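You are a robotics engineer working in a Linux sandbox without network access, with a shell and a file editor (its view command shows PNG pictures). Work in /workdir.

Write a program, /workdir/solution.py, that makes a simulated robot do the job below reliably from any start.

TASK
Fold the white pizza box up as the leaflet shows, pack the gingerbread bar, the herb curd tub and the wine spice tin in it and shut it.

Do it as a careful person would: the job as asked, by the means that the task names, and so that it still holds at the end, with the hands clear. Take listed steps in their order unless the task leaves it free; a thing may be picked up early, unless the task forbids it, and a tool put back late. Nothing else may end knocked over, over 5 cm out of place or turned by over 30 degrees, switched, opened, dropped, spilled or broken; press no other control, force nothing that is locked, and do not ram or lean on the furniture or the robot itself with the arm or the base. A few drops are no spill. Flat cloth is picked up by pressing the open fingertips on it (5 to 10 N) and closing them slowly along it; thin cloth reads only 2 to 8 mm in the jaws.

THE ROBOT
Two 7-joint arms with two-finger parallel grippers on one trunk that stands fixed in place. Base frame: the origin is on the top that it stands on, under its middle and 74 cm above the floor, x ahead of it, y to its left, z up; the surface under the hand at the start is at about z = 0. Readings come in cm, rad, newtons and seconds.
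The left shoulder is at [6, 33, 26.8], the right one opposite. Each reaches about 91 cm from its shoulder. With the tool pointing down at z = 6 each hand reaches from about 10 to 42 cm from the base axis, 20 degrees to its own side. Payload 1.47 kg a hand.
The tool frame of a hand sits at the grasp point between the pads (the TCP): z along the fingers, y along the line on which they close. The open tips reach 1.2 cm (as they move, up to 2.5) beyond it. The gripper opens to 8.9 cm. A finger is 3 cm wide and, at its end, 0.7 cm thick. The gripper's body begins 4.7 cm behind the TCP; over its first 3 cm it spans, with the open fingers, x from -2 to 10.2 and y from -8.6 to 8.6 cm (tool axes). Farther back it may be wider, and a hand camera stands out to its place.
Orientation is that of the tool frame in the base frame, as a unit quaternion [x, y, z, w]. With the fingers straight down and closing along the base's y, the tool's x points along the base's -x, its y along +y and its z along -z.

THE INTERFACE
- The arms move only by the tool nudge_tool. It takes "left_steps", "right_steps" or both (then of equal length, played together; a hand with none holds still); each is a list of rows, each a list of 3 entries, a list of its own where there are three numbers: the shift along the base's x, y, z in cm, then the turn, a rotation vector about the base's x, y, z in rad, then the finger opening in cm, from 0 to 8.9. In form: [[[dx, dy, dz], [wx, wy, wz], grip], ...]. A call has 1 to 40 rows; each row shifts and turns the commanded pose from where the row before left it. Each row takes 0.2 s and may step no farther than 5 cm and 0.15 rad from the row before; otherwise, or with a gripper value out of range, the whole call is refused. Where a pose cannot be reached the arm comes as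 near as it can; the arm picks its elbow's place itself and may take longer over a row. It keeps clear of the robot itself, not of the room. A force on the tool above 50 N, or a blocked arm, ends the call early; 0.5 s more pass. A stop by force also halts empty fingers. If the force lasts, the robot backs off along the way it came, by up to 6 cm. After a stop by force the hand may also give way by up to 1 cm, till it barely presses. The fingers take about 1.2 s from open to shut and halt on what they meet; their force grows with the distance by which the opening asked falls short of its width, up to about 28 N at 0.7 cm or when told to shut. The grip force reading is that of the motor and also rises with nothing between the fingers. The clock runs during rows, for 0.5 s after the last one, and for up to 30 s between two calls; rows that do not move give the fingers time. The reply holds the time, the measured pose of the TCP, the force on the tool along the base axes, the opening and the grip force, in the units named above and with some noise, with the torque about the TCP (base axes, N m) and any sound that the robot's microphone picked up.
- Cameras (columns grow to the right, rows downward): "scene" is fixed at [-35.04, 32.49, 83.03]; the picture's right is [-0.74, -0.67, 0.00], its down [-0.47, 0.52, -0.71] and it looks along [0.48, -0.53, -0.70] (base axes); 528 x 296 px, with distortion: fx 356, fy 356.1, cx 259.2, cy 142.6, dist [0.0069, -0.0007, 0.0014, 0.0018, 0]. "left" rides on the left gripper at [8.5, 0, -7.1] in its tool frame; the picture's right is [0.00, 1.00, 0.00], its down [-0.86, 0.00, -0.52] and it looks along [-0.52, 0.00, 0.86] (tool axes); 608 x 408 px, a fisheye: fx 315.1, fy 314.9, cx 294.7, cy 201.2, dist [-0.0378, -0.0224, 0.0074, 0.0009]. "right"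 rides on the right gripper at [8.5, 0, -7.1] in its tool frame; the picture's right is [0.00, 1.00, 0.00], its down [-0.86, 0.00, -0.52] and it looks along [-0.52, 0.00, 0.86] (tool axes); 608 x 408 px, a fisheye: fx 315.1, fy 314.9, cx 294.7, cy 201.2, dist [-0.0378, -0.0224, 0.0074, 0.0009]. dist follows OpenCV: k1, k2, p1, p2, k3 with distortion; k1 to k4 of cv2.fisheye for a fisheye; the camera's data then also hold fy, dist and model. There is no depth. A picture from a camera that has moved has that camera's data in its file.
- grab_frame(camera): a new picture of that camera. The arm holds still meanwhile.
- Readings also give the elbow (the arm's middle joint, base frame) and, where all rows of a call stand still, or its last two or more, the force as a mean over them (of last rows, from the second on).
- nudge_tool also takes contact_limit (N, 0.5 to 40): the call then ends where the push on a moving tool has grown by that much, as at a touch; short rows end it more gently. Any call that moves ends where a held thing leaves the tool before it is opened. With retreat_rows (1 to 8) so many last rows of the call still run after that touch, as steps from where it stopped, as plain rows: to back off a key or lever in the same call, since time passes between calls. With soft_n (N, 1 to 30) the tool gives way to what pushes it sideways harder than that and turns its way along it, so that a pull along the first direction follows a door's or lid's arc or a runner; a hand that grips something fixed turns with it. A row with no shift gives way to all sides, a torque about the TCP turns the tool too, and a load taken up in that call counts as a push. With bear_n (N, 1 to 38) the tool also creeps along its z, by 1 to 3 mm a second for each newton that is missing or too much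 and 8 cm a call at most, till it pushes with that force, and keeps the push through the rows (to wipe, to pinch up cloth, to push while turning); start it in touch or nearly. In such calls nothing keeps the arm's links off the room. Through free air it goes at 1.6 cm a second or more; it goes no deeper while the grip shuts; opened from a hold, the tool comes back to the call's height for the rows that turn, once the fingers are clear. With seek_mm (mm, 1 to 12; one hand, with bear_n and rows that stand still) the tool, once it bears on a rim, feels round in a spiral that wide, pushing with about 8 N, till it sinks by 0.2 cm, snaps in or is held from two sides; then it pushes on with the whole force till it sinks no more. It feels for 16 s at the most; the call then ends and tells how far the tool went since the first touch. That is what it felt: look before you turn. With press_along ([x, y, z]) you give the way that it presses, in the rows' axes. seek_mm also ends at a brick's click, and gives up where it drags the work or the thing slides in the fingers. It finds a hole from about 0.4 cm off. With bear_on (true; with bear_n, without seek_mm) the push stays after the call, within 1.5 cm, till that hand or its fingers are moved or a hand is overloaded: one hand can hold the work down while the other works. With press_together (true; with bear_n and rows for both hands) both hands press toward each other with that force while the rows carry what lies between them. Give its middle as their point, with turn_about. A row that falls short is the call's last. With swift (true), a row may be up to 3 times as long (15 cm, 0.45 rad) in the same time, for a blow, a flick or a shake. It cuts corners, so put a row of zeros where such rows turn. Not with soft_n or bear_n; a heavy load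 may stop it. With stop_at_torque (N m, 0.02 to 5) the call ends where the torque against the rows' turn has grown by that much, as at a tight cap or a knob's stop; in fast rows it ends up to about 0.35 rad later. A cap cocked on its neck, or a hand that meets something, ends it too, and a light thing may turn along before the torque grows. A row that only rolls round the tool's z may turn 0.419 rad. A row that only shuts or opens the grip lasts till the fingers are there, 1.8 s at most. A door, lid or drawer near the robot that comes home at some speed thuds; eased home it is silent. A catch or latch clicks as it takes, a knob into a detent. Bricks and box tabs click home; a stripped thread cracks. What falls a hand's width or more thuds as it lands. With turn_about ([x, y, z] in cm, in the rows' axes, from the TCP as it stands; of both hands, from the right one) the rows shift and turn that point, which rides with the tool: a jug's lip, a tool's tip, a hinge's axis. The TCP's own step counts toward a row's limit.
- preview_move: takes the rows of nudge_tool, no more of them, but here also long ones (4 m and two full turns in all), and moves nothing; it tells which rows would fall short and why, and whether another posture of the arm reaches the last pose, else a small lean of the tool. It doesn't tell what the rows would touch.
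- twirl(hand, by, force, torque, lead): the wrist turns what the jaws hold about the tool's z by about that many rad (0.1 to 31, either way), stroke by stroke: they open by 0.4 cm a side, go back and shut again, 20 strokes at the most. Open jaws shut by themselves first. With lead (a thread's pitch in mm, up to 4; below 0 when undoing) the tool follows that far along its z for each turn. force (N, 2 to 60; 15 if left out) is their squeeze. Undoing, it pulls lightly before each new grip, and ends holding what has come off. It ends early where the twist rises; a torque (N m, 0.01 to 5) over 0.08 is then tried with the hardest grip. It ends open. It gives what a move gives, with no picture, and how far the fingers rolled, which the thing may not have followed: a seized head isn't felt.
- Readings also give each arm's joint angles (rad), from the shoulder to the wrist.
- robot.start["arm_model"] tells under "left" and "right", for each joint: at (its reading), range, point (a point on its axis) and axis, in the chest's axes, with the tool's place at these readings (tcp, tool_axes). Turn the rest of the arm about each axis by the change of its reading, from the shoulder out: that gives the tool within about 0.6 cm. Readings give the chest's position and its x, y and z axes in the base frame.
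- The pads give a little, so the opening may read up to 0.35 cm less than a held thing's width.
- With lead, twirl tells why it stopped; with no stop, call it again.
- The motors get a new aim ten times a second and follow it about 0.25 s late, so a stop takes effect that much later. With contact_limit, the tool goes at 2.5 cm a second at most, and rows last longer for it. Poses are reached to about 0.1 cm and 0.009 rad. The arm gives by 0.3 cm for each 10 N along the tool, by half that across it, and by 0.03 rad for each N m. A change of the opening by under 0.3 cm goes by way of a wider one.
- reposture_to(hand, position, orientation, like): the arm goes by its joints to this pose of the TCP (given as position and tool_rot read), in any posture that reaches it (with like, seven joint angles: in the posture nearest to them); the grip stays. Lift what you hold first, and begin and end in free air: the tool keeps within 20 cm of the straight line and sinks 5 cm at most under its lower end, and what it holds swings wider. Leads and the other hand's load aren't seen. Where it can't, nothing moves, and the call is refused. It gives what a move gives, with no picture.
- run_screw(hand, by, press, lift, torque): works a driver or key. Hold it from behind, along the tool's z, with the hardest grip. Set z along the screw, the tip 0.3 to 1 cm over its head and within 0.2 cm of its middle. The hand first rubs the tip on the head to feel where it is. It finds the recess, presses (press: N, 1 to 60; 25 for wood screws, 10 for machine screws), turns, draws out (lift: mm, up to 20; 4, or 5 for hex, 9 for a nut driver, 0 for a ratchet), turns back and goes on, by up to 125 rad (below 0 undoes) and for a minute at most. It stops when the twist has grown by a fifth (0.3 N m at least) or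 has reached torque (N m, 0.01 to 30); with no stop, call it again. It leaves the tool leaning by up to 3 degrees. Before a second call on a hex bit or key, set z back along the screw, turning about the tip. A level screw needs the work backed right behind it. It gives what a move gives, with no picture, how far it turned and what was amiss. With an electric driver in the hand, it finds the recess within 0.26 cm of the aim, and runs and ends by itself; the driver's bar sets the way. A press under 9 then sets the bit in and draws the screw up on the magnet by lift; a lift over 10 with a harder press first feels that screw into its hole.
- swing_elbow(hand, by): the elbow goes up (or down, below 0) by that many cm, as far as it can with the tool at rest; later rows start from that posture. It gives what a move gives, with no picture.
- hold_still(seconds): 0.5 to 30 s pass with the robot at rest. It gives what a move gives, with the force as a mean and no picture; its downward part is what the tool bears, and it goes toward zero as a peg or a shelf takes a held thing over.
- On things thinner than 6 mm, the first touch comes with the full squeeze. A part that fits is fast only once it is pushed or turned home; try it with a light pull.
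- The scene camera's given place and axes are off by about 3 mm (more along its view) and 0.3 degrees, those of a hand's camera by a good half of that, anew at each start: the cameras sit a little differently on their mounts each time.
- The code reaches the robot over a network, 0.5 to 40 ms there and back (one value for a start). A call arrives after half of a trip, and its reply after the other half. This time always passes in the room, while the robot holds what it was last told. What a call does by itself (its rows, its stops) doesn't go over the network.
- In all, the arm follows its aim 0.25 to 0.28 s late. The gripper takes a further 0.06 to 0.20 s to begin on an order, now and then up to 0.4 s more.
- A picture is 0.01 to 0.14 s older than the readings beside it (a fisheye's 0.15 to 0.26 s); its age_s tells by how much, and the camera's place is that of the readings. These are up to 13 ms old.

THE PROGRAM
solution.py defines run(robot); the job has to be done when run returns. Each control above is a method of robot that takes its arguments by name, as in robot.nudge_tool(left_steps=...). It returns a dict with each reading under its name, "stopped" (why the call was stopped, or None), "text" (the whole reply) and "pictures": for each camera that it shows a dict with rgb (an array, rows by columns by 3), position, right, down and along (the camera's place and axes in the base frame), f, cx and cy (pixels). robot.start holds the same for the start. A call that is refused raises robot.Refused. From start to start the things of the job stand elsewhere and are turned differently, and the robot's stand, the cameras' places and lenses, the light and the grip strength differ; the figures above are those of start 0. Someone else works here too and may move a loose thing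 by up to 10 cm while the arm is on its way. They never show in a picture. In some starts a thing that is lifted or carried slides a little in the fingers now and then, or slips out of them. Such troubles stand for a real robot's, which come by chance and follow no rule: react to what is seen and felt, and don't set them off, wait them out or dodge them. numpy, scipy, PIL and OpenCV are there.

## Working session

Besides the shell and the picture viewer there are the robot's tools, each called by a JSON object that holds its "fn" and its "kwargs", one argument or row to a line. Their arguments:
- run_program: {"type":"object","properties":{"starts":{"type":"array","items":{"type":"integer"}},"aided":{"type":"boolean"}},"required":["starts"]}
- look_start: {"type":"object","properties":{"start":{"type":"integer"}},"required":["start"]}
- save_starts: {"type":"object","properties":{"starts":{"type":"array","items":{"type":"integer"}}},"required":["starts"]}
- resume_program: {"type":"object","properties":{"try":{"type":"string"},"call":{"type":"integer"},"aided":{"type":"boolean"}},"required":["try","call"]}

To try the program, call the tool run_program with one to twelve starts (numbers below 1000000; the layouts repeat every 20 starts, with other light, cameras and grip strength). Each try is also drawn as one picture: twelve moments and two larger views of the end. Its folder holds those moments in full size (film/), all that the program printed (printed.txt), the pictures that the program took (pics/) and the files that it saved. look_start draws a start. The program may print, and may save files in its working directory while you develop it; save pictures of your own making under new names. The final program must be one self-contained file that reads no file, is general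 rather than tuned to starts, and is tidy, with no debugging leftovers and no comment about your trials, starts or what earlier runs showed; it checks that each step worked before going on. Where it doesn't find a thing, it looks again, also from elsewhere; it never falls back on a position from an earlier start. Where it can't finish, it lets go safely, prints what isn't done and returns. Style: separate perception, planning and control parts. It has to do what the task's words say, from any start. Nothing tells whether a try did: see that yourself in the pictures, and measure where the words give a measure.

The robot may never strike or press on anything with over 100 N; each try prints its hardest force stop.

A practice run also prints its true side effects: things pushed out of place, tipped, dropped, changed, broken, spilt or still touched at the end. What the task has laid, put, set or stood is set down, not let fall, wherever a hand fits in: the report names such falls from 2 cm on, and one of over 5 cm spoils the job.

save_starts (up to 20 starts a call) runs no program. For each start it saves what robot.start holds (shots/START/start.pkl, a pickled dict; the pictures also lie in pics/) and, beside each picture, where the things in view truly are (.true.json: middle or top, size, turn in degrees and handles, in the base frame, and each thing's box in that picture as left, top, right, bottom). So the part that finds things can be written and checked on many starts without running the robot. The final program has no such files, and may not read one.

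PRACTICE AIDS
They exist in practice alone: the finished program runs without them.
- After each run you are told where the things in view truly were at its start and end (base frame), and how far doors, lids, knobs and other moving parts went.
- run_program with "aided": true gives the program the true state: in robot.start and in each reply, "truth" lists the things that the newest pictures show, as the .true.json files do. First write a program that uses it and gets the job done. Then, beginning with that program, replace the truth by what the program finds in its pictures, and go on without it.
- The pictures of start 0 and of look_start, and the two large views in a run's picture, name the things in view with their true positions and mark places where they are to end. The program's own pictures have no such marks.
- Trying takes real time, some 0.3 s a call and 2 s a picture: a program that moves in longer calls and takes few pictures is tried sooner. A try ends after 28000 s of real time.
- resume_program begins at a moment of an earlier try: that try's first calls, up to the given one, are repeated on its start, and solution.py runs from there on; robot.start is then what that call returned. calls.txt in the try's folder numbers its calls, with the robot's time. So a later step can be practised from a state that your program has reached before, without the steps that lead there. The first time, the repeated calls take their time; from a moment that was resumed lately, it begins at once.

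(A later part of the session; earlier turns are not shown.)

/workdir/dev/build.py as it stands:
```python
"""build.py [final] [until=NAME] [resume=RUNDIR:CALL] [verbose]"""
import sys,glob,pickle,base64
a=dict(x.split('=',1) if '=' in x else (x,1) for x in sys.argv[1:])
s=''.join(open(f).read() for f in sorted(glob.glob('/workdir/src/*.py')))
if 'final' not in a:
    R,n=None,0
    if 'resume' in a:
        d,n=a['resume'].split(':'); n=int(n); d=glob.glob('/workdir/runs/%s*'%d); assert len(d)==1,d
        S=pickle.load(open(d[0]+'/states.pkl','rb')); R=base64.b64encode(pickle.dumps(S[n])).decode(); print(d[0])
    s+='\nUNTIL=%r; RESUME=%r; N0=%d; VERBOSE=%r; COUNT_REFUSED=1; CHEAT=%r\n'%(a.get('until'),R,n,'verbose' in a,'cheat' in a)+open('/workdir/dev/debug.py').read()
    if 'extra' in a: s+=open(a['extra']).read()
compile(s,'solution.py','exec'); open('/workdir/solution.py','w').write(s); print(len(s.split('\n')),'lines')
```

```bash
cd /workdir; python3 dev/build.py cheat verbose; cat dev/l.sh; cat src/50*
```

```text
2562 lines
#!/bin/bash
d=$(ls -d /workdir/runs/* | tail -1); [ -n "$1" ] && d=$(ls -d /workdir/runs/$(printf %03d $1)_*)
echo $d; cat $(find $d -name log.txt) | cut -c1-${2:-200} | sed 's/  */ /g; s/\[ /[/g'; tail -20 $d/printed.txt


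# ======================================================================================
# Planning: where the box is to lie, which hand does what, and how the hands get there
# ======================================================================================

CLASH = 20.0


def penalty(gap, wanted):
    """The cost of a gap that is narrower than wanted; one that closes costs a CLASH more."""
    return 5 * np.maximum(wanted - gap, 0) ** 2 + CLASH * (gap < 0.1)


def beyond(value, soft, hard):
    """The cost of a value that passes a soft limit on its way to a hard one."""
    share = (value - soft) / (hard - soft)
    return 3 * np.maximum(share, 0) ** 2 + CLASH * (share > 1)


def ball_gap(first, second):
    """The least gap between two sets of balls, each given as centres and radii."""
    (a, a_radii), (b, b_radii) = first, second
    square = ((a * a).sum(-1)[..., :, None] + (b * b).sum(-1)[..., None, :]
              - 2 * a @ np.swapaxes(b, -1, -2))
    return (np.sqrt(np.abs(square)) - np.add.outer(a_radii, b_radii)).min((-1, -2))


def merged(balls):
    """One set of balls from the sets of several moments."""
    centres, radii = balls
    return centres.reshape(*centres.shape[:-3], -1, 3), np.tile(radii, centres.shape[-3])


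def swept(ways):
    """The balls that a hand fills at any of these ways."""
    centres, radii = hand_balls([way.grip for way in ways])
    return merged((apply(np.array([way.pose for way in ways]), centres), radii))


class Clearance:
    """Rates postures of the arms and places of the box: 0 is easy, and CLASH or more won't do."""

    def __init__(self, world, arms):
        self.world, self.arms = world, arms

    @staticmethod
    def strain(joints):
        """The cost of joints near their limits, and of a wrist that is nearly straight."""
        _, _, _, elbow, roll, pitch, turn = np.moveaxis(np.abs(joints), -1, 0)
        return (beyond(elbow, 2.85, 3.08) + beyond(roll, 1.7, 2.4) + beyond(turn, 2.6, 2.95)
                + beyond(pitch, 0.5, 0.2) + beyond(pitch, 2.1, 2.6))

    def in_room(self, hand, balls):
        """The cost of an arm's balls against the room and the robot's own stand."""
        (centres, radii), room = balls, self.world.room

        def gap(distance, part=slice(None)):
            return (distance(centres[..., part, :]) - radii[part]).min(-1)

        return (beyond(length((centres[..., Arm.WRIST, :] - self.arms[hand].shoulder)[..., :2]), 14, 9)
                + penalty(gap(room.leaflet_gap), 2) + penalty(gap(room.wall_gap), 2)
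                + penalty(gap(room.mast_gap), 1.5) + penalty(gap(room.pedestal_gap, Arm.BEFORE_ELBOW), 1.5)
                + penalty(gap(lambda points: points[..., 2], Arm.BEHIND_FINGERS), 1))

    def track(self, hand, ways, frames=np.eye(4)):
        """The cost of a run of ways, carried by each of the frames, and the balls at each way."""
        poses = frames[..., None, :, :] @ np.array([way.pose for way in ways])
        return self.run(hand, poses, [way.grip for way in ways])

    def run(self, hand, poses, grips):
        """The cost of going through a run of poses, and the balls at each of them."""
        joints, reached = self.arms[hand].solve(poses)
        balls = self.arms[hand].balls(joints, grips)
        cost = self.strain(joints) + self.in_room(hand, balls) + 3 * CLASH * ~reached
        jump = np.abs(np.diff(joints, axis=-2)).max((-1, -2), initial=0)
        return cost.max(-1) + CLASH * (jump > 2.6), balls

    def box_gap(self, balls):
        (centres, radii), box = balls, self.world.box
        if box is None:
            return np.full(centres.shape[:-2], np.inf)
        return (box.gap(apply(np.linalg.inv(box.frame), centres)) - radii).min(-1)

    def among_things(self, balls, but=None):
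        """The cost of balls against the box and the loose goods, leaving out one of these."""
        return penalty(self.box_gap(balls), 1) + sum(
            penalty(ball_gap(balls, good_balls(*each)), 0.8) for each in self.world.goods(but))

    def within_box(self, motion, shapes):
        """The cost of a motion against the panels that it is not meant to touch."""
        centres, radii = balls = swept(motion.keys)
        gaps = [(shape.gap(centres, motion.touches) - radii).min() for shape in shapes]
        if isinstance(motion, Press):
            gaps += [ball_gap(balls, good_balls(*each)) for each in self.world.packed.items()]
        return penalty(min(gaps) + 0.4, 0.9)

    def lying(self, shape, frames):
        """The cost of the box against the room, and its outline as balls, for each frame.

        Card that lies flat slides under the robot's stand, but nothing may meet the leaflet.
        """
        room, outline = self.world.room, shape.outline()
        points = apply(frames, outline)
        stand, raised = np.minimum(room.mast_gap(points), room.pedestal_gap(points)), outline[:, 2] > 0.8
        cost = (penalty(np.minimum(room.leaflet_gap(points), room.wall_gap(points)).min(-1), 1.5)
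                + penalty(stand[..., raised].min(-1, initial=9), 1.5)
                + 0.1 * np.maximum(-stand.min(-1), 0) + 3 * ~room.on_top(points).all(-1))
        return cost, (points, np.full(len(outline), 0.8))

    def intruders(self, balls):
        """For each loose good, whether these balls come too near it."""
        flags = [ball_gap(balls, good_balls(*each)) < 0.7 for each in self.world.goods()]
        return np.stack(flags, -1) if flags else np.zeros(balls[0].shape[:-2] + (0,), bool)


def crowding(balls):
    """The cost of the balls of one hand or two against each other."""
    return penalty(ball_gap(*balls), 1.5) if len(balls) == 2 else np.zeros(balls[0][0].shape[:-2])


Slide = namedtuple("Slide", "cost cast places balls")
Plan = namedtuple("Plan", "cost cast slide in_the_way balls")


class Stager:
    """Chooses for a step its cast and the box's place, and how the box is slid there.

    Places are chosen from a grid before the robot, with an eye to the steps that are to follow.
    """

    SLIDE_COST = 4.0
    PARK_COST = 2.0
    GRID = grid(np.arange(12, 35, 2), np.arange(-24, 29, 4), np.arange(0, 360, 15))

    def __init__(self, clearance):
        self.clearance, self.world = clearance, clearance.world
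        self.ratings, self.failures = {}, []

    def plan(self, step, later, may_slide, toll=lambda: 0):
        """Later is a list of the steps to come, each with the box as it will find it.

        Toll gives any further cost of the step with the box where the world then has it.
        """
        box = self.world.box
        places = box.place[None]
        costs, casts = self._rate(step, box, places)
        best, slide = 0, None
        if may_slide and box.ajar > 45:
            ahead = self._ahead(later)
            efforts = self._effort(places, self.GRID)[0]
            totals = self._rating(step, box) + ahead + efforts + self._setback(step, self.GRID)
            here = self._setback(step, places)[0] + toll() + ahead[efforts.argmin()]
            if costs[0] + here > totals.min():
                short = np.argsort(totals)[:60]
                places = np.vstack([places, self.GRID[short]])
                costs, casts = self._rate(step, box, places)
                others = ahead[short] + self._setback(step, places[1:])
                best, slide = self._choose(places, costs + np.r_[here, others], toll)
        frame = on_table(places[best])
        balls = [self.clearance.lying(box.folded(shape), frame)[1] for shape in step.shapes]
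        balls += [swept([key.carried(frame) for key in motion.keys]) for _, motion in casts[best]]
        balls += slide.balls if slide else []
        flags = np.any([self.clearance.intruders(each) for each in balls], 0)
        return Plan(costs[best] + (slide.cost if slide else 0), casts[best], slide,
                    [good for (good, _), flag in zip(self.world.goods(), flags) if flag], balls)

    def _effort(self, starts, goals):
        """What it costs at least to slide the box from each start to each goal."""
        offsets = goals - starts[:, None]
        return self.SLIDE_COST + 0.025 * length(offsets[..., :2]) + 0.012 * np.abs(wrap(offsets[..., 2]))

    def _rating(self, step, box):
        """The cost of a step at each place of the grid; the box turns far only with its lid up."""
        if step.name not in self.ratings:
            near = np.abs(wrap(self.GRID[:, 2] - box.place[2])) <= (135 if box.height_of("flap") > 6 else 50)
            near[near] = self.clearance.lying(box, on_table(self.GRID[near]))[0] < CLASH
            self.ratings[step.name] = np.full(len(self.GRID), 10 * CLASH)
            self.ratings[step.name][near] = self._rate(step, box, self.GRID[near])[0]
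        return self.ratings[step.name]

    def _ahead(self, later):
        """For each place of the grid, the least cost of all later steps from there."""
        ahead = np.zeros(len(self.GRID))
        for step, box in reversed(later):
            ahead = ahead + self._rating(step, box)
            if box.ajar > 45:
                goals = np.argsort(ahead)[:100]
                ahead = np.minimum(ahead, (self._effort(self.GRID, self.GRID[goals]) + ahead[goals]).min(1))
        return ahead

    def _choose(self, places, costs, toll):
        """The index of the best place, the first being the present one, and the slide to it."""
        totals = costs + self._effort(places[:1], places)[0]
        best, slide, least, rated = 0, None, costs[0], []
        for index in np.argsort(totals[1:]) + 1:
            fresh = all(np.abs((places[index] - each) / (5, 5, 10)).max() > 1 for each in rated)
            if totals[index] < least and fresh:
                rated.append(places[index])
                candidate = self._slide(places[index])
                with self.world.supposing(places[index]):
                    total = totals[index] + candidate.cost + toll()
                if total < least:
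                    best, slide, least = index, candidate, total
        return best, slide

    def failed(self, step):
        """Notes that a step went wrong, so that it is next tried at another place."""
        self.failures.append((step.name, self.world.box.place))

    def _setback(self, step, places):
        costs = np.zeros(len(places))
        for place in [place for name, place in self.failures if name == step.name]:
            costs += 2.5 * (self._effort(place[None], places)[0] < self.SLIDE_COST + 0.2)
        return costs

    def _rate(self, step, box, places):
        """For each place, the cost of the best cast of a step, and that cast.

        The two arms are tested against each other only where all else is hopeful.
        """
        clearance, frames = self.clearance, on_table(places)
        shapes = [box.folded(shape) for shape in step.shapes]
        lying = [clearance.lying(shape, frames) for shape in shapes]
        covered = np.any([clearance.intruders(balls) for _, balls in lying], 0)
        casts, cast_costs = self._handy(step.casts, shapes)
        tracks, met = {}, {}
        for role in {role for cast in casts for role in cast}:
            tracks[role], balls = clearance.track(role[0], role[1].keys, frames)
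            met[role] = covered | clearance.intruders(merged(balls))
        bounds = cast_costs[:, None] + np.max([cost for cost, _ in lying], 0) + [
            sum(tracks[role] for role in cast) + self.PARK_COST * np.any([met[role] for role in cast], 0).sum(-1)
            for cast in casts]
        costs, chosen = np.full(len(places), np.inf), bounds.argmin(0)
        hopeful = (bounds < bounds.min() + 8) | (np.arange(len(places)) == 0)
        for index in np.argsort(bounds.min(1)):
            at = np.flatnonzero(hopeful[index] & (bounds[index] < costs - 0.1))
            if len(at):
                exact = bounds[index, at] + crowding([merged(clearance.track(hand, motion.keys, frames[at])[1])
                                                      for hand, motion in casts[index]])
                chosen[at[exact < costs[at]]] = index
                costs[at] = np.minimum(costs[at], exact)
        return np.where(np.isinf(costs), bounds.min(0) + CLASH, costs), [casts[index] for index in chosen]

    def _handy(self, casts, shapes):
        """The casts whose hands best fit the box and each other, and their costs at any place."""
        motions = {motion for cast in casts for _, motion in cast}
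        own = {motion: motion.cost + self.clearance.within_box(motion, shapes) for motion in motions}
        hands = {motion: swept(motion.keys) for motion in motions}
        costs = np.array([sum(own[motion] for _, motion in cast) for cast in casts])
        kept = costs + [crowding([hands[motion] for _, motion in cast]) for cast in casts] < costs.min() + 6
        kept |= not kept.any()
        return list(itertools.compress(casts, kept)), costs[kept]

    def _slide(self, goal):
        """The best way to slide the box to a place, straight or in a bow."""
        clearance, box = self.clearance, self.world.box
        share = np.linspace(0, 1, 13)[:, None]
        bows = grid((0, -4, 4), (0, -8, 8), (0, -15, 15))
        offset = np.r_[goal[:2] - box.place[:2], wrap(goal[2] - box.place[2])]
        paths = box.place + share * offset + bows[:, None] * np.sin(np.pi * share)
        lying, (outlines, radii) = clearance.lying(box, on_table(paths))
        costs = (np.maximum(lying - lying[:, :1], 0).max(1) + np.abs(bows) @ (0.04, 0.04, 0.02)
                 + self.PARK_COST * clearance.intruders((outlines, radii)).any(1).sum(-1))
        kept = np.argsort(costs)[:3]
        frames = on_table(paths[kept, ::3])
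        casts, cast_costs = self._handy(sliding_casts(box, offset[2]), [box])
        tracks, arms = {}, {}
        for role in {role for cast in casts for role in cast}:
            hand, motion = role
            ends = clearance.track(hand, motion.keys, frames[0, [0, -1]])[0].max()
            along, arms[role] = clearance.run(hand, frames @ motion.keys[-1].pose, 0)
            tracks[role] = np.maximum(ends, along)
        totals = [costs[kept] + cost + sum(tracks[role] for role in cast)
                  + crowding([arms[role] for role in cast]).max(1) for cast, cost in zip(casts, cast_costs)]
        cast, path = np.unravel_index(np.argmin(totals), np.shape(totals))
        return Slide(totals[cast][path], casts[cast], paths[kept[path]], [merged((outlines[kept[path]], radii))])


Route = namedtuple("Route", "cost lift postures drop balls")
Pick = namedtuple("Pick", "cost hand turn pitch")
Carry = namedtuple("Carry", "cost pick hover grasp path release")


class Router:
    """Finds the ways of one hand through the air, past any balls that stand for the other arm."""

    LOW, HIGH = 3.2, 6.0
    BESIDE = np.vstack([grid((-26, -19, 19, 26), (-12, -2, 8), [0]), grid((-9, 0, 9), [-18], [0])])
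    DETOUR = vec(0.5, 0.7, 0, 0.7, 0.6, 0.7, 0)

    def __init__(self, clearance):
        self.clearance, self.world, self.arms = clearance, clearance.world, clearance.arms

    def _passing(self, hand, balls, obstacles=(), but=None):
        return (self.clearance.in_room(hand, balls) + self.clearance.among_things(balls, but)
                + sum(penalty(ball_gap(balls, each), 2.5) for each in obstacles))

    def routes(self, hand, joints, start, goal, obstacles):
        """Routes, the best first: straight to lift, by the joints to drop, and straight to goal.

        Where no single swing of the joints is free, it is made in two, by way of another posture.
        """
        arm, grip = self.arms[hand], max(start.grip, goal.grip)
        (rising, lifts, firsts), (sinking, drops, lasts) = (
            self._legs(hand, end, grip, obstacles) for end in (start, goal))
        firsts[0] = joints
        swing = partial(self._swing, hand, grip, obstacles)
        costs = rising[:, None] + swing(firsts[:, None], lasts) + sinking
        options = [(costs[a, b], a, b, [lasts[b]]) for a, b in np.ndindex(costs.shape)]
        if costs.min() > 5:
            share = np.random.default_rng(0).uniform(-1, 1, (150, 7))
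            vias = (firsts[1] + lasts[1]) / 2 + share * (self.DETOUR + np.abs(firsts[1] - lasts[1]) / 2)
            vias[:, 2] = 0
            vias = vias[(vias[:, 3] > 0.5) & (vias[:, 5] > 0.5) & (Clearance.strain(vias) < 1)]
            out = rising[:, None] + swing(firsts[:, None], vias)
            back = sinking[:, None] + swing(vias, lasts[:, None])
            options += [(1 + out[a, v] + back[b, v], a, b, [vias[v], lasts[b]])
                        for v, (a, b) in enumerate(zip(out.argmin(0), back.argmin(0)))]
        routes = []
        for cost, a, b, postures in sorted(options, key=lambda option: option[0])[:8]:
            path = np.linspace([firsts[a], *postures[:-1]], postures, 10).reshape(-1, 7)
            routes.append(Route(cost, lifts[a], postures, drops[b], merged(arm.balls(path, grip))))
        return routes

    def _legs(self, hand, end, grip, obstacles):
        """Ways that lie straight off the end of a route, with their costs and their postures."""
        outward = np.sign(self.arms[hand].shoulder[1]) * Y
        offsets = np.array([0 * Z, 8 * Z, 18 * Z, 8 * Z + 12 * outward, 10 * Z - 8 * X, 10 * Z + 8 * X])
        poses = np.array([between(end.pose, end.shifted(offset).pose, 4) for offset in offsets])
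        costs, balls = self.clearance.run(hand, poses, grip)
        costs += 0.05 * length(offsets) + self._passing(hand, balls, obstacles).max(1)
        costs[0] = 0
        return costs, [end.shifted(offset) for offset in offsets], self.arms[hand].solve(poses[:, -1])[0]

    def _swing(self, hand, grip, obstacles, first, last):
        """The cost of going evenly from the joint angles first to those of last."""
        arm, path = self.arms[hand], np.linspace(first, last, 15)
        tips = arm.links(path)[1][..., :3, 3]
        chord = unit(tips[-1] - tips[0])
        off_line = length(np.cross(tips - tips[0], chord)).max(0)
        sag = np.minimum(tips[0], tips[-1])[..., 2] - tips[..., 2].min(0)
        costs = self._passing(hand, arm.balls(path[1:], grip), obstacles)
        return (costs.max(0) + costs.mean(0) - costs[-1] + 0.1 * np.abs(last - first).max(-1)
                + (beyond(off_line, 15, 20) + beyond(sag, 3, 5)) / 4)

    def viewpoint(self, hand, joints, target, obstacles):
        """A way from which the hand's camera looks down on a target from the hand's own side."""
        side = np.sign(self.arms[hand].shoulder[1])
        offsets = grid((0, -5, 5, 10, 16), (22, 16, 10, 0, -10, 30, 40, 50), (45, 52))
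        ways = [viewing(target + offset * (1, side, 1), target, top) for top in (X, -X, Y, -Y) for offset in offsets]
        poses = np.array([way.pose for way in ways])
        costs, (centres, radii) = self.clearance.run(hand, poses[:, None], 0)
        costs += self._passing(hand, (centres[:, 0], radii + 1.5), obstacles)
        costs += 0.25 * np.abs(self.arms[hand].solve(poses)[0] - joints).max(-1)
        return ways[np.argmin(costs + np.tile(0.12 * length(offsets - offsets[0]), 4))]

    def picks(self, good):
        """The handy ways to take hold of a good where it stands, the best first."""
        place, picks = self.world.loose[good], []
        turns = np.arange(0, 360, 180 if good is BAR else 15)
        frames = on_table(place + np.outer(turns, Z))
        for hand, pitch in itertools.product(HANDS, (0, -12, 12, -24, 24)):
            grasp = grasp_on(good, pitch).opened(good.width + 2.5)
            costs, balls = self.clearance.track(hand, [grasp.shifted(7 * Z), grasp], frames)
            costs = costs + self.clearance.among_things(merged(balls), good) + abs(pitch) / 30
            costs += 0.02 * length(place[:2] - self.arms[hand].shoulder[:2])
            picks += [Pick(cost, hand, turn, pitch) for cost, turn in zip(costs, turns)]
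        best = {}
        for pick in sorted(picks):
            best.setdefault((pick.hand, pick.pitch, pick.turn // 120), pick)
        return [pick for pick in best.values() if pick.cost < min(picks).cost + 5]

    def _room_at(self, good, spots, needed):
        """The cost of standing a good at each spot, clear of the needed balls."""
        room, box = self.world.room, self.world.box
        balls = spots[:, None] * (1, 1, 0) + Z, vec(good.length / 2)
        others = [good_balls(*each) for each in self.world.goods(good)]
        others += [self.clearance.lying(box, box.frame)[1], room.stand_balls(), *needed]
        gaps = np.min([ball_gap(balls, each) for each in others] + [room.leaflet_gap(balls[0][:, 0]) - 8], 0)
        return penalty(gaps / 3, 1.5) + CLASH * ~room.on_top(spots, 8)

    def parking_spots(self, good, needed):
        """Free spots far out on the good's side of the table."""
        place = self.world.loose[good]
        spots = grid(np.arange(14, 55, 4), np.sign(place[1]) * np.arange(24, 62, 4), [0])
        reach = np.min([length(spots - arm.shoulder * (1, 1, 0)) for arm in self.arms.values()], 0)
        costs = (self._room_at(good, spots, needed) + beyond(reach, 28, 20)
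                 + 0.1 * np.maximum(52 - np.abs(spots[:, 1]), 0) + 0.02 * length(spots - place * (1, 1, 0)))
        return spots[np.argsort(costs)[:4]]

    def carry(self, good, picks, goals, floor):
        """The best way to carry a good to one of the goals; it is lifted no higher than needed."""
        def least(pick, goal):
            end = grasp_on(good, pick.pitch).carried(on_table(goal))
            return pick.cost + self.clearance.track(pick.hand, [end])[0]

        hopeful = sorted(itertools.product(picks, goals), key=lambda pair: least(*pair))[:12]
        return min((self._carry(good, *pair, floor) for pair in hopeful), key=lambda carry: carry.cost)

    def packing(self, good, picks):
        """The carry into the box, or else to a spot beside it from which that is easier."""
        box = self.world.box
        direct = self.carry(good, picks, [box.to_base(good.berth + turn * Z) for turn in (0, 180)], CARD)
        if direct.cost < 9:
            return direct
        spots = np.array([box.to_base(spot) for spot in self.BESIDE])
        costs = self._room_at(good, spots, []) + CLASH * (length((spots - self.world.loose[good])[:, :2]) < 3)
        costs += np.min([self.clearance.track(hand, [grasp_on(good, 0)], on_table(spots + turn * Z))[0]
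                         for hand in HANDS for turn in (0, 180)], 0)
        goals = [spot + turn * Z for spot in spots[costs < min(costs.min() + 2, 9)] for turn in (0, 180)]
        relay = self.carry(good, picks, goals, 0.0) if goals else direct
        return relay if relay.cost + 5 < direct.cost else direct

    def parking(self, good, picks, needed):
        goals = [spot + yaw * Z for spot in self.parking_spots(good, needed) for yaw in range(0, 360, 90)]
        return self.carry(good, picks, goals, 0.0)

    def _carry(self, good, pick, goal, floor):
        start = self.world.loose[good] + pick.turn * Z
        share, turn = np.linspace(0, 1, 25)[:, None], wrap(goal[2] - start[2])
        bows = grid((0, -7, 7, -15, 15, -25, 25), (0.6, 1, 1.7), (turn, turn - np.copysign(360, turn)))
        chord = (goal - start) * (1, 1, 0)
        width, timing, turns = bows.T[..., None, None]
        paths = (start + share * chord + width * np.sin(np.pi * share ** timing) * unit(np.cross(Z, chord))
                 + turns * np.clip(1.5 * share ** timing - 0.1, 0, 1) * Z)
        frames, grasp = shift(self.LOW * Z) @ on_table(paths), grasp_on(good, pick.pitch)
        rim = good_rim(good)
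        near = self.clearance.box_gap((apply(frames, rim), 0)) < 2.5
        frames[..., 2, 3] += (self.HIGH - self.LOW) * maximum_filter1d(near, 3, axis=1)
        costs, balls = self.clearance.run(pick.hand, frames @ grasp.pose, good.width)
        load, room = apply(frames, rim), self.world.room
        passing = (self._passing(pick.hand, balls, but=good) + penalty(self.clearance.box_gap((load, 0)), 0.7)
                   + penalty(np.minimum.reduce([room.leaflet_gap(load), room.mast_gap(load),
                                                room.pedestal_gap(load)]).min(-1), 2))
        costs = pick.cost + costs + passing.max(1) + np.abs(bows - Y) @ (0.04, 0.1, 0.005) + 0.1 * near.sum(1)
        best = costs.argmin()
        first = grasp.carried(on_table(start))
        return Carry(costs[best], pick, first.shifted(7 * Z).opened(good.width + 2.5), first,
                     [grasp.carried(frame).opened(0) for frame in frames[best]],
                     grasp.carried(shift(floor * Z) @ on_table(paths[best, -1])))
```

{"fn": "run_program", "kwargs": {
  "starts": [1,3],
  "aided": true
}}

```text
start 1: the program ran to its end; ended at 1128 s after 625 calls; force stops 0; side effects: none; picture: runs/058_start1/film.png
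truly, at the start (base frame, cm): white pizza box middle [16.6, -8.4, 0.2], turned -174.0 degrees; gingerbread bar middle [33.4, -47.8, 1.0], turned 51.0 degrees; white pizza box inside top [16.7, -8.6, 0.3], turned -174.0 degrees; herb curd tub middle [19.0, 18.1, 1.3], turned 158.0 degrees; wine spice tin middle [33.4, 19.9, 1.1], turned -19.0 degrees; leaflet middle [49.8, -11.4, 13.3], turned -93.0 degrees; white pizza box left front ear middle [26.0, 3.9, 0.2], turned to -0.0 degrees (shut 90.0, open 0.0); white pizza box left lid wing middle [28.4, -29.2, 0.2], turned to 0.0 degrees (shut 90.0, open 0.0); white pizza box left back ear middle [28.3, -18.2, 0.2], turned to 0.0 degrees (shut 90.0, open 0.0); white pizza box left side middle [27.1, -7.3, 0.2], turned to 0.0 degrees (shut 90.0, open 0.0); white pizza box lid middle [18.9, -29.9, 0.2], turned to 0.0 degrees (shut 90.0, open 0.0); white pizza box back wall middle [17.8, -19.4, 0.2], turned to -0.0 degrees (shut 90.0, open 0.0); white pizza box lid flap middle [19.9, -39.9, 0.2], turned to 0.0 degrees (shut 90.0, open 0.0); white pizza box front wall middle [15.5, 2.6, 0.2], turned to -0.0 degrees (shut 90.0, open 0.0); white pizza box wall top middle [15.2, 5.4, 0.2], turned to -0.0 degrees (shut 90.0, open 0.0); white pizza box inner wall middle [14.9, 8.0, 0.2], turned to 0.0 degrees (shut 90.0, open 0.0)
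truly, at the end (base frame, cm): white pizza box middle [26.4, -5.4, 0.2], turned -179.0 degrees; gingerbread bar middle [33.4, -47.8, 1.0], turned 51.0 degrees; white pizza box inside top [26.4, -5.6, 0.3], turned -179.0 degrees; herb curd tub middle [19.0, 18.1, 1.3], turned 158.0 degrees; wine spice tin middle [33.4, 19.9, 1.1], turned -19.0 degrees; white pizza box lid flap middle [26.7, -30.0, 16.4], turned to -2.0 degrees (shut 90.0, open 0.0); white pizza box lid middle [26.6, -23.6, 8.6], turned to 23.9 degrees (shut 90.0, open 0.0); white pizza box right lid wing middle [17.1, -23.9, 8.9], turned to 0.1 degrees (shut 90.0, open 0.0); white pizza box left lid wing middle [36.2, -23.7, 8.9], turned to 0.0 degrees (shut 90.0, open 0.0); white pizza box wall top middle [26.3, 2.9, 5.0], turned to 78.5 degrees (shut 90.0, open 0.0); white pizza box front wall middle [26.3, 3.3, 2.6], turned to 89.5 degrees (shut 90.0, open 0.0); white pizza box inner wall middle [26.4, 2.5, 2.7], turned to 100.4 degrees (shut 90.0, open 0.0); white pizza box back wall middle [26.5, -16.2, 1.2], turned to 26.7 degrees (shut 90.0, open 0.0); white pizza box right back ear middle [21.0, -14.1, 2.6], turned to 84.6 degrees (shut 90.0, open 0.0); white pizza box left back ear middle [32.1, -14.1, 2.6], turned to 82.1 degrees (shut 90.0, open 0.0); white pizza box left side middle [34.6, -5.3, 2.6], turned to 88.6 degrees (shut 90.0, open 0.0)
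truly, parts that move: white pizza box left front ear turns from 90 (shut) to 0 (open) degrees: -0 at the start, -78.6 to 159.7 on the way, 89.6 at the end; white pizza box left lid wing turns from 90 (shut) to 0 (open) degrees: 0 at the start, 0 to 0 on the way, 0 at the end; white pizza box left back ear turns from 90 (shut) to 0 (open) degrees: 0 at the start, -78.6 to 159.9 on the way, 82.1 at the end; white pizza box left side turns from 90 (shut) to 0 (open) degrees: 0 at the start, 0 to 161 on the way, 88.6 at the end; white pizza box lid turns from 90 (shut) to 0 (open) degrees: 0 at the start, -1.6 to 51 on the way, 23.9 at the end; white pizza box back wall turns from 90 (shut) to 0 (open) degrees: -0 at the start, -5 to 80.5 on the way, 26.7 at the end; white pizza box lid flap turns from 90 (shut) to 0 (open) degrees: 0 at the start, -17.8 to 31.1 on the way, -2 at the end; white pizza box front wall turns from 90 (shut) to 0 (open) degrees: -0 at the start, -0.1 to 90.6 on the way, 89.5 at the end
Could not raise the back wall and the lid, as stopped in row 15 (right hand): the force on the tool changed by as much as was asked; the commanded pose now lies on the row's line, as far along as the tool got.
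Stopped, as folding the back wall does not succeed. Not done: folding the back wall, folding the flap, folding the left wing, folding the right wing, packing the gingerbread bar, packing the herb curd tub, packing the wine spice tin, tucking the lid in, pressing the lid shut.

start 3: the program ran to its end; ended at 942 s after 494 calls; force stops 0; side effects: none; picture: runs/058_start3/film.png
truly, at the start (base frame, cm): white pizza box middle [15.5, 2.5, 0.2], turned 175.0 degrees; gingerbread bar middle [37.1, -32.1, 1.0], turned 88.0 degrees; white pizza box inside top [15.4, 2.3, 0.3], turned 175.0 degrees; herb curd tub middle [19.5, 32.9, 1.3], turned 161.0 degrees; wine spice tin middle [31.3, 21.9, 1.1], turned -53.0 degrees; leaflet middle [49.0, 5.0, 13.3], turned -87.0 degrees; white pizza box left front ear middle [26.9, 12.8, 0.2], turned to -0.0 degrees (shut 90.0, open 0.0); white pizza box left back ear middle [25.0, -9.3, 0.2], turned to 0.0 degrees (shut 90.0, open 0.0); white pizza box left side middle [26.0, 1.6, 0.2], turned to 0.0 degrees (shut 90.0, open 0.0); white pizza box left lid wing middle [23.2, -20.1, 0.2], turned to 0.0 degrees (shut 90.0, open 0.0); white pizza box inner wall middle [16.8, 19.0, 0.2], turned to 0.0 degrees (shut 90.0, open 0.0); white pizza box wall top middle [16.6, 16.3, 0.2], turned to -0.0 degrees (shut 90.0, open 0.0); white pizza box back wall middle [14.5, -8.5, 0.2], turned to -0.0 degrees (shut 90.0, open 0.0); white pizza box front wall middle [16.4, 13.6, 0.2], turned to -0.0 degrees (shut 90.0, open 0.0); white pizza box lid middle [13.7, -19.0, 0.2], turned to 0.0 degrees (shut 90.0, open 0.0)
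truly, at the end (base frame, cm): white pizza box middle [27.1, -3.1, 0.2], turned 164.0 degrees; gingerbread bar middle [37.1, -32.1, 1.0], turned 88.0 degrees; white pizza box inside top [27.1, -3.3, 0.3], turned 164.0 degrees; herb curd tub middle [19.5, 32.9, 1.3], turned 161.0 degrees; white pizza box inner wall middle [30.1, 7.5, 5.7], turned to 40.2 degrees (shut 90.0, open 0.0); white pizza box right side middle [19.1, -0.9, 2.6], turned to 85.9 degrees (shut 90.0, open 0.0); white pizza box right front ear middle [24.3, 6.7, 2.8], turned to 82.0 degrees (shut 90.0, open 0.0); white pizza box wall top middle [30.5, 8.8, 3.5], turned to 47.9 degrees (shut 90.0, open 0.0); white pizza box right back ear middle [19.3, -9.9, 2.7], turned to 82.2 degrees (shut 90.0, open 0.0); white pizza box left side middle [35.0, -5.4, 2.6], turned to 88.1 degrees (shut 90.0, open 0.0); white pizza box left front ear middle [34.6, 3.7, 2.7], turned to 83.8 degrees (shut 90.0, open 0.0); white pizza box left back ear middle [30.1, -13.0, 2.6], turned to 82.5 degrees (shut 90.0, open 0.0); white pizza box front wall middle [30.0, 7.0, 1.7], turned to 38.6 degrees (shut 90.0, open 0.0); leaflet middle [49.0, 5.0, 13.3], turned -87.0 degrees; white pizza box left lid wing middle [30.3, -26.9, 0.2], turned to 0.0 degrees (shut 90.0, open 0.0); white pizza box lid middle [21.2, -23.9, 0.2], turned to -0.2 degrees (shut 90.0, open 0.0)
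truly, parts that move: white pizza box left front ear turns from 90 (shut) to 0 (open) degrees: -0 at the start, -78 to 159.7 on the way, 83.8 at the end; white pizza box left back ear turns from 90 (shut) to 0 (open) degrees: 0 at the start, -78 to 162.2 on the way, 82.5 at the end; white pizza box left side turns from 90 (shut) to 0 (open) degrees: 0 at the start, 0 to 160.8 on the way, 88.1 at the end; white pizza box left lid wing turns from 90 (shut) to 0 (open) degrees: 0 at the start, 0 to 0 on the way, 0 at the end; white pizza box inner wall turns from 90 (shut) to 0 (open) degrees: 0 at the start, 0 to 89.6 on the way, 40.2 at the end; white pizza box wall top turns from 90 (shut) to 0 (open) degrees: -0 at the start, -0 to 97.1 on the way, 47.9 at the end; white pizza box back wall turns from 90 (shut) to 0 (open) degrees: -0 at the start, -0.1 to 0.4 on the way, 0.2 at the end; white pizza box front wall turns from 90 (shut) to 0 (open) degrees: -0 at the start, -0 to 90.7 on the way, 38.6 at the end
Stopped, as rolling the front wall does not succeed. Not done: rolling the front wall, folding the back wall, folding the flap, folding the left wing, folding the right wing, packing the gingerbread bar, packing the herb curd tub, packing the wine spice tin, tucking the lid in, pressing the lid shut.
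```

```bash
cd /workdir; for s in 1 3; do echo == $s; cat $(find runs/058_start$s -name log.txt) | cut -c1-200 | sed 's/  */ /g; s/\[ /[/g' | grep -v ' cast ' ; done
```

```text
== 1
#13 saw [16.4 -8.1 186.1]
#13 == lift the left side t16
#40 saw [16.5 -8.3 186.4] LS=15(19)
#40 == fold up the left side t88
#66 saw [16.6 -8.4 186.1] LS=95(92) LFE=-38(-40) LBE=-44(-40)
#66 == lift the right side t137
#66 slide L:SideGrip to [26. -8. 180.] c0.0+0.5 
#84 saw [26.1 -7.7 180.2]
#111 saw [25.7 -7.8 180.5] RS=18(17)
#111 == fold up the right side t203
#137 saw [25.2 -7.8 180. ] RS=94(92?) RFE=-41(-39) RBE=-39(-39?)
#137 == fold in the left front ear t250
#156 saw [25.2 -7.8 180.1] LS=87(87) LFE=82(82)
#156 == fold in the right front ear t283
#175 saw [25.2 -7.5 180.1] err [-0.1 0.4 0.1] RS=92(87) RFE=82(83)
#175 == fold in the left back ear t321
#194 saw [25.4 -7.8 179.9] LS=90(87) LBE=82(82)
#194 == fold in the right back ear t357
#194 slide L:SideGrip to [28. -4. 165.] c0.1+2.2 
#212 saw [27.9 -3.8 164.9]
#232 saw [28.1 -4. 165.1] RS=91(88) RBE=82(85)
#232 == lift the front wall t421
#257 saw [27.9 -3.8 164.8] err [0. 0.4 -0.2] FW=3(0?) WT=5(5?) IW=5(12?)
#257 == roll the front wall into its slots t464
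#263 confirm [-0.1 -0.7 0.1]
#295 NO FIT
#295 saw [28.5 -2.1 166. ] moved [0.6 1.7 1.2] FW=90(50?) WT=83(55) IW=96(35) RBE=84(72)
#295 NOT felt right
#295 == roll the front wall into its slots t542
#295 slide L:SideGrip to [26. -8. 180.] c0.0+2.8 
#301 confirm [-0.1 1.5 0.6]
#325 saw [25.9 -7.7 179.8] err [-0. 0.4 -0.2]
#364 saw [26. -8. 179.9] FW=113(38?) WT=83(48) IW=96(32)
#364 NOT felt right
#364 == roll the front wall into its slots t669
#370 confirm [-1.2 0.2 3.8]
#391 saw [26.1 -7.6 180. ] err [-0.1 0.4 0. ] FW=40(39) WT=48(49) IW=48(33)
#391 NOT felt right
#391 == roll the front wall into its slots t724
#418 saw [26.3 -7.5 180.5] err [0.1 0.5 0.5] FW=41(39) WT=55(48) IW=39(32)
#418 NOT felt right
#418 == roll the front wall into its slots t777
#457 saw [26.8 -7. 180.5] err [0.4 0.3 -0.5] FW=93(90) WT=83(82) IW=96(97)
#457 == lift the lid t856
#465 confirm [-0.5 -0.2 0.5]
#491 saw [26.2 -5.3 179.9] moved [-0.6 1.7 -0.6] BW=10(3?) Ld=7(17) F=-1(4)
#491 == raise the back wall and the lid t915
#503 !! Could not raise the back wall and the lid, as stopped in row 15 (right hand): the force on the tool changed by as much as was asked; the commanded pose now lies on the row's line, as far along
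#512 saw [26.1 -4.9 179.6] BW=8(2) Ld=9(16) F=4(6)
#512 NOT felt right
#512 == raise the back wall and the lid t946
#540 saw [26.3 -4.9 179.8] BW=29(26) Ld=19(23) F=-1(-2)
#540 == raise the back wall and the lid t991
#568 saw [26.4 -5.3 180. ] BW=31(26) Ld=18(24) F=-2(-2)
#568 == raise the back wall and the lid t1039
#597 saw [26.4 -5.3 180. ] BW=32(27) Ld=18(24) F=1(-2)
#597 == raise the back wall and the lid t1084
#625 saw [26.4 -5.4 180.4] BW=30(27) Ld=21(24) F=-3(-2)
#625 !! Stopped, as folding the back wall does not succeed. Not done: folding the back wall, folding the flap, folding the left wing, folding the right wing, packing the gingerbread bar, packing the h
#625 END cpu 174 real 1437 FW=90 WT=78 IW=100 BW=27 Ld=24 F=-2 LS=89 LBE=82 RBE=85
== 3
#13 saw [15.5 2.8 175. ]
#13 == lift the left side t15
#43 saw [15.6 2.7 174.8] LS=23(19)
#43 == fold up the left side t94
#68 saw [15.6 2.6 174.5] LS=94(92) LFE=12(-40) LBE=14(-40)
#68 == lift the right side t137
#68 slide R:SideGrip to [24. -4. 165.] c0.1+0.9 
#87 saw [24.1 -4. 164.8]
#115 saw [23.9 -3.8 164.8] RS=25(20)
#115 == fold up the right side t210
#141 saw [23.6 -3.9 164.8] RS=94(90) RFE=-40(-39) RBE=-37(-39)
#141 == fold in the left front ear t264
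#161 saw [23.7 -3.9 164.6] LS=90(87?) LFE=82(82)
#161 == fold in the right front ear t302
#161 slide L:SideGrip to [26. -4. 165.] c0.0+1.3 
#179 saw [26.1 -4. 164.8]
#198 saw [26.1 -3.9 164.9] RS=92(86) RFE=84(82)
#198 == fold in the left back ear t361
#219 saw [26.2 -4. 164.6] LS=92(88?) LBE=82(83)
#219 == fold in the right back ear t403
#239 saw [26.3 -4. 164.6] RS=90(86) RBE=82(82)
#239 == lift the front wall t438
#266 saw [26.1 -4. 164.9] FW=-0(0?) WT=10(6?) IW=8(11?)
#266 == roll the front wall into its slots t483
#274 carry wine spice tin left 45 12 c1.2 [31.4 21.8 0. ] to [30.4 48. ] err [0.1 -0.1 53. ]
#287 saw [26.1 -4. 164.9]
#338 NO FIT
#338 saw [26.7 -3.1 164. ] moved [0.6 0.9 -0.9] FW=90(41) WT=83(54) IW=96(45)
#338 NOT felt right
#338 == roll the front wall into its slots t608
#377 NO FIT
#377 saw [26.8 -3.1 164. ] FW=90(39) WT=83(49) IW=96(41)
#377 NOT felt right
#377 == roll the front wall into its slots t690
#416 NO FIT
#416 saw [26.9 -3.1 164. ] FW=90(39) WT=83(48) IW=96(40)
#416 NOT felt right
#416 == roll the front wall into its slots t773
#455 NO FIT
#455 saw [27. -3.2 164. ] FW=90(38) WT=83(48) IW=96(40)
#455 NOT felt right
#455 == roll the front wall into its slots t858
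#494 NO FIT
#494 saw [27.1 -3.1 164. ] FW=90(39) WT=83(48) IW=96(40)
#494 NOT felt right
#494 !! Stopped, as rolling the front wall does not succeed. Not done: rolling the front wall, folding the back wall, folding the flap, folding the left wing, folding the right wing, packing the ginge
#494 END cpu 226 real 1249 FW=39 WT=48 IW=40 LS=88 LFE=84 LBE=82 RS=86 RFE=82 RBE=82
```

```bash
cd /workdir; f=$(find runs/058_start1 -name all.txt); awk -F'[# ]' '$2>=264 && $2<=285 || $2>=424 && $2<=450' $f | cut -c1-210
```

```text
#264 475 nud R(-0.01 7.51 1.14) w0.02 F(-0 1 1) d(-0.1 0.3 0) WT=5 IW=12 LS=90 LFE=81 LBE=82 RS=88 RFE=83 RBE=84 
#265 477 nud R(-0.03 7.47 0.60) w0.02 F(2 5 19) d(-0.1 0.2 0) WT=5 IW=12 LS=90 LFE=81 LBE=82 RS=88 RFE=83 RBE=84 
#266 479 nud R(-0.03 7.46 0.59) w0.02 F(2 7 23) d(-0.1 0.2 0) WT=5 IW=12 LS=90 LFE=81 LBE=82 RS=88 RFE=83 RBE=84 
#267 482 nud L(-4.39 -22.04 0.25) w0.00 F(1 -1 4) R(-0.04 7.42 0.61) w0.02 F(2 6 22) d(-0.2 0.2 0) WT=5 IW=12 LS=90 LFE=81 LBE=82 RS=88 RFE=83 RBE=84 
#268 491 nud L(-0.98 -5.75 6.10) w0.00 F(-0 -2 2) R(-0.04 7.39 0.61) w0.02 F(1 4 21) d(-0.2 0.2 0) FW=91 WT=40 IW=38 LS=86 LFE=92 LBE=82 RS=86 RFE=91 RBE=84 
#269 495 nud L(-1.00 -4.44 0.38) w0.00 F(-1 2 1) R(-0.04 7.37 0.61) w0.02 F(0 4 20) d(-0.1 0.1 0) FW=89 WT=97 IW=60 LS=90 LFE=90 LBE=82 RS=90 RFE=90 RBE=84 
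#270 496 nud L(-0.91 -5.04 0.31) w0.00 F(1 9 0) R(-0.10 6.92 0.63) w0.02 F(0 -5 12) d(-0.1 -0.3 1) FW=89 WT=96 IW=62 LS=90 LFE=90 LBE=82 RS=90 RFE=90 RBE=84 
#271 498 nud L(-1.01 -5.86 0.32) w0.00 F(2 11 0) R(-0.18 6.85 0.62) w0.02 F(-1 -7 12) d(-0.2 -1.0 1) FW=89 WT=96 IW=63 LS=90 LFE=90 LBE=82 RS=90 RFE=90 RBE=84 
#272 499 nud L(-0.95 -6.40 0.33) w0.00 F(2 10 1) R(-0.19 6.85 0.62) w0.02 F(-1 -5 11) d(-0.2 -1.7 1) FW=89 WT=95 IW=64 LS=90 LFE=90 LBE=82 RS=90 RFE=90 RBE=83 
#273 501 nud L(-0.99 -7.00 0.36) w0.00 F(1 10 0) R(-0.19 6.86 0.62) w0.02 F(-2 -6 13) d(-0.2 -2.2 1) FW=89 WT=94 IW=66 LS=90 LFE=90 LBE=82 RS=90 RFE=90 RBE=77 
#274 504 nud L(0.01 -8.32 6.91) w0.00 F(1 0 0) R(-0.18 6.92 0.64) w0.02 F(-0 -4 14) d(-0.3 -2.1 1) FW=50 WT=55 IW=35 LS=90 LFE=87 LBE=82 RS=90 RFE=87 RBE=77 
#275 506 nud L(-0.11 -8.21 4.69) w0.00 F(-0 -1 0) R(-0.17 6.95 0.64) w0.02 F(-1 -4 14) d(-0.3 -2.1 1) FW=50 WT=55 IW=35 LS=90 LFE=87 LBE=82 RS=90 RFE=87 RBE=77 
#276 507 nud L(-1.08 -8.25 7.94) w0.00 F(0 1 -0) R(-0.17 6.95 0.63) w0.02 F(-1 -4 13) d(-0.3 -2.1 1) FW=50 WT=55 IW=35 LS=90 LFE=87 LBE=82 RS=90 RFE=87 RBE=77 
#277 509 nud R(2.03 7.30 8.45) w0.02 F(0 -1 -0) d(-0.1 -1.8 1) FW=50 WT=55 IW=35 LS=90 LFE=87 LBE=82 RS=89 RFE=86 RBE=72 
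#278 511 rep L(3.18 -6.47 36.78) w0.00 F(0 -0 0) q[ 0.8 -0.5  0.   2.1  0.1  1.5  2.4] d(-0.1 -1.8 1)  
#279 514 rep R(-5.60 26.02 32.28) w0.02 F(-0 -1 0) q[-0.7 -0.7 -0.   2.4  0.6  1.9 -2.2] d(-0.1 -1.8 1)  
#280 514 hol d(-0.1 -1.8 1)  
#284 526 rep L(-1.03 -13.84 36.72) w0.00 F(0 0 -0) q[ 0.7 -0.5 -0.   2.   0.1  1.5  2.2] d(-0.1 -1.8 1)  
#285 527 rep R(-9.82 18.73 32.18) w0.02 F(0 -0 -0) q[-0.3 -0.7 -0.   2.4  0.7  1.7 -2. ] d(-0.1 -1.8 1)  
#425 787 nud R(0.10 7.50 1.22) w0.02 F(-0 0 -0) d(0.2 0.5 -0) FW=39 WT=48 IW=32 LS=86 LFE=82 LBE=82 RS=86 RFE=83 RBE=72 
#426 790 nud R(0.13 7.52 0.63) w0.02 F(4 2 16) d(0.1 0.5 -0) FW=39 WT=48 IW=32 LS=86 LFE=82 LBE=82 RS=86 RFE=83 RBE=72 
#427 791 nud R(0.11 7.51 0.62) w0.02 F(5 3 20) d(0.1 0.4 -0) FW=39 WT=48 IW=32 LS=86 LFE=82 LBE=82 RS=86 RFE=83 RBE=72 
#428 792 nud R(0.10 7.50 0.61) w0.02 F(6 4 24) d(0.1 0.4 -0) FW=39 WT=48 IW=32 LS=86 LFE=82 LBE=82 RS=86 RFE=83 RBE=72 
#429 796 nud L(-4.39 -21.98 0.26) w0.01 F(-1 -0 2) R(0.03 7.48 0.60) w0.02 F(5 2 24) d(0.1 0.4 -0) FW=39 WT=48 IW=32 LS=86 LFE=82 LBE=82 RS=86 RFE=83 RBE=72 
#430 805 nud L(-0.87 -5.64 5.99) w0.01 F(0 0 0) R(-0.02 7.48 0.60) w0.02 F(5 2 22) d(-0.0 0.4 0) FW=60 WT=67 IW=41 LS=85 LFE=85 LBE=82 RS=86 RFE=85 RBE=72 
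#431 809 nud L(-0.88 -4.51 0.28) w0.01 F(-0 2 1) R(-0.05 7.43 0.60) w0.02 F(4 1 22) d(-0.0 0.4 0) FW=88 WT=73 IW=87 LS=91 LFE=90 LBE=82 RS=91 RFE=90 RBE=72 
#432 810 nud L(-0.96 -5.26 0.32) w0.01 F(0 6 -0) R(-0.07 7.40 0.61) w0.02 F(2 1 22) d(-0.0 0.3 0) FW=89 WT=75 IW=95 LS=91 LFE=90 LBE=82 RS=91 RFE=90 RBE=72 
#433 812 nud L(-0.93 -6.05 0.54) w0.01 F(-1 10 -0) R(-0.13 7.26 0.58) w0.02 F(5 -5 20) d(-0.1 0.2 0) FW=90 WT=70 IW=108 LS=91 LFE=90 LBE=82 RS=91 RFE=90 RBE=72 
#434 814 nud L(-0.93 -6.41 0.51) w0.01 F(-0 14 -0) R(-0.22 7.07 0.60) w0.02 F(2 -8 18) d(-0.1 0.0 0) FW=90 WT=71 IW=109 LS=91 LFE=90 LBE=82 RS=91 RFE=90 RBE=72 
#435 815 nud L(-0.90 -6.88 0.51) w0.01 F(-1 15 0) R(-0.32 7.02 0.61) w0.02 F(1 -9 17) d(-0.2 -0.5 0) FW=90 WT=71 IW=109 LS=91 LFE=90 LBE=82 RS=91 RFE=90 RBE=72 
#436 819 nud L(0.05 -8.26 6.87) w0.01 F(-0 -1 0) R(-0.33 7.14 0.60) w0.02 F(-0 -6 17) d(-0.2 -0.4 0) FW=90 WT=76 IW=103 LS=91 LFE=90 LBE=82 RS=91 RFE=90 RBE=72 
#437 821 nud L(0.05 -8.11 5.12) w0.01 F(4 -2 11) R(-0.33 7.15 0.60) w0.02 F(0 -5 18) d(-0.2 -0.3 0) FW=90 WT=82 IW=98 LS=91 LFE=90 LBE=82 RS=91 RFE=90 RBE=72 heard: click, click
#438 822 nud L(-0.91 -8.19 7.94) w0.01 F(-0 -0 1) R(-0.33 7.16 0.60) w0.02 F(-0 -5 19) d(-0.2 -0.3 0) FW=90 WT=82 IW=98 LS=91 LFE=90 LBE=82 RS=91 RFE=90 RBE=72 
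#439 823 nud R(-2.02 7.40 8.50) w0.02 F(1 0 0) d(-0.1 -0.2 0) FW=90 WT=82 IW=97 LS=91 LFE=90 LBE=82 RS=91 RFE=90 RBE=72 
#440 825 rep L(-0.09 -6.79 36.78) w0.01 F(0 0 1) q[ 0.9 -0.4  0.   2.   0.1  1.4  2.5] d(-0.1 -0.2 0)  
#441 827 rep R(0.11 17.77 36.75) w0.02 F(0 -0 0) q[ 0.2 -0.9  0.   2.3  0.1  1.7  1.8] d(-0.1 -0.2 0)  
#442 828 hol d(-0.1 -0.2 0)  
#446 840 rep L(-6.10 -12.76 36.68) w0.01 F(-0 0 0) q[ 0.7 -0.4  0.   2.   0.1  1.5  2.3] d(-0.1 -0.2 0)  
#447 841 rep R(-5.91 11.81 36.74) w0.02 F(0 -1 0) q[ 0.4 -0.6 -0.   2.1  0.1  1.6  1.9] d(-0.1 -0.2 0)  
#448 842 hol d(-0.1 -0.2 0)  
```

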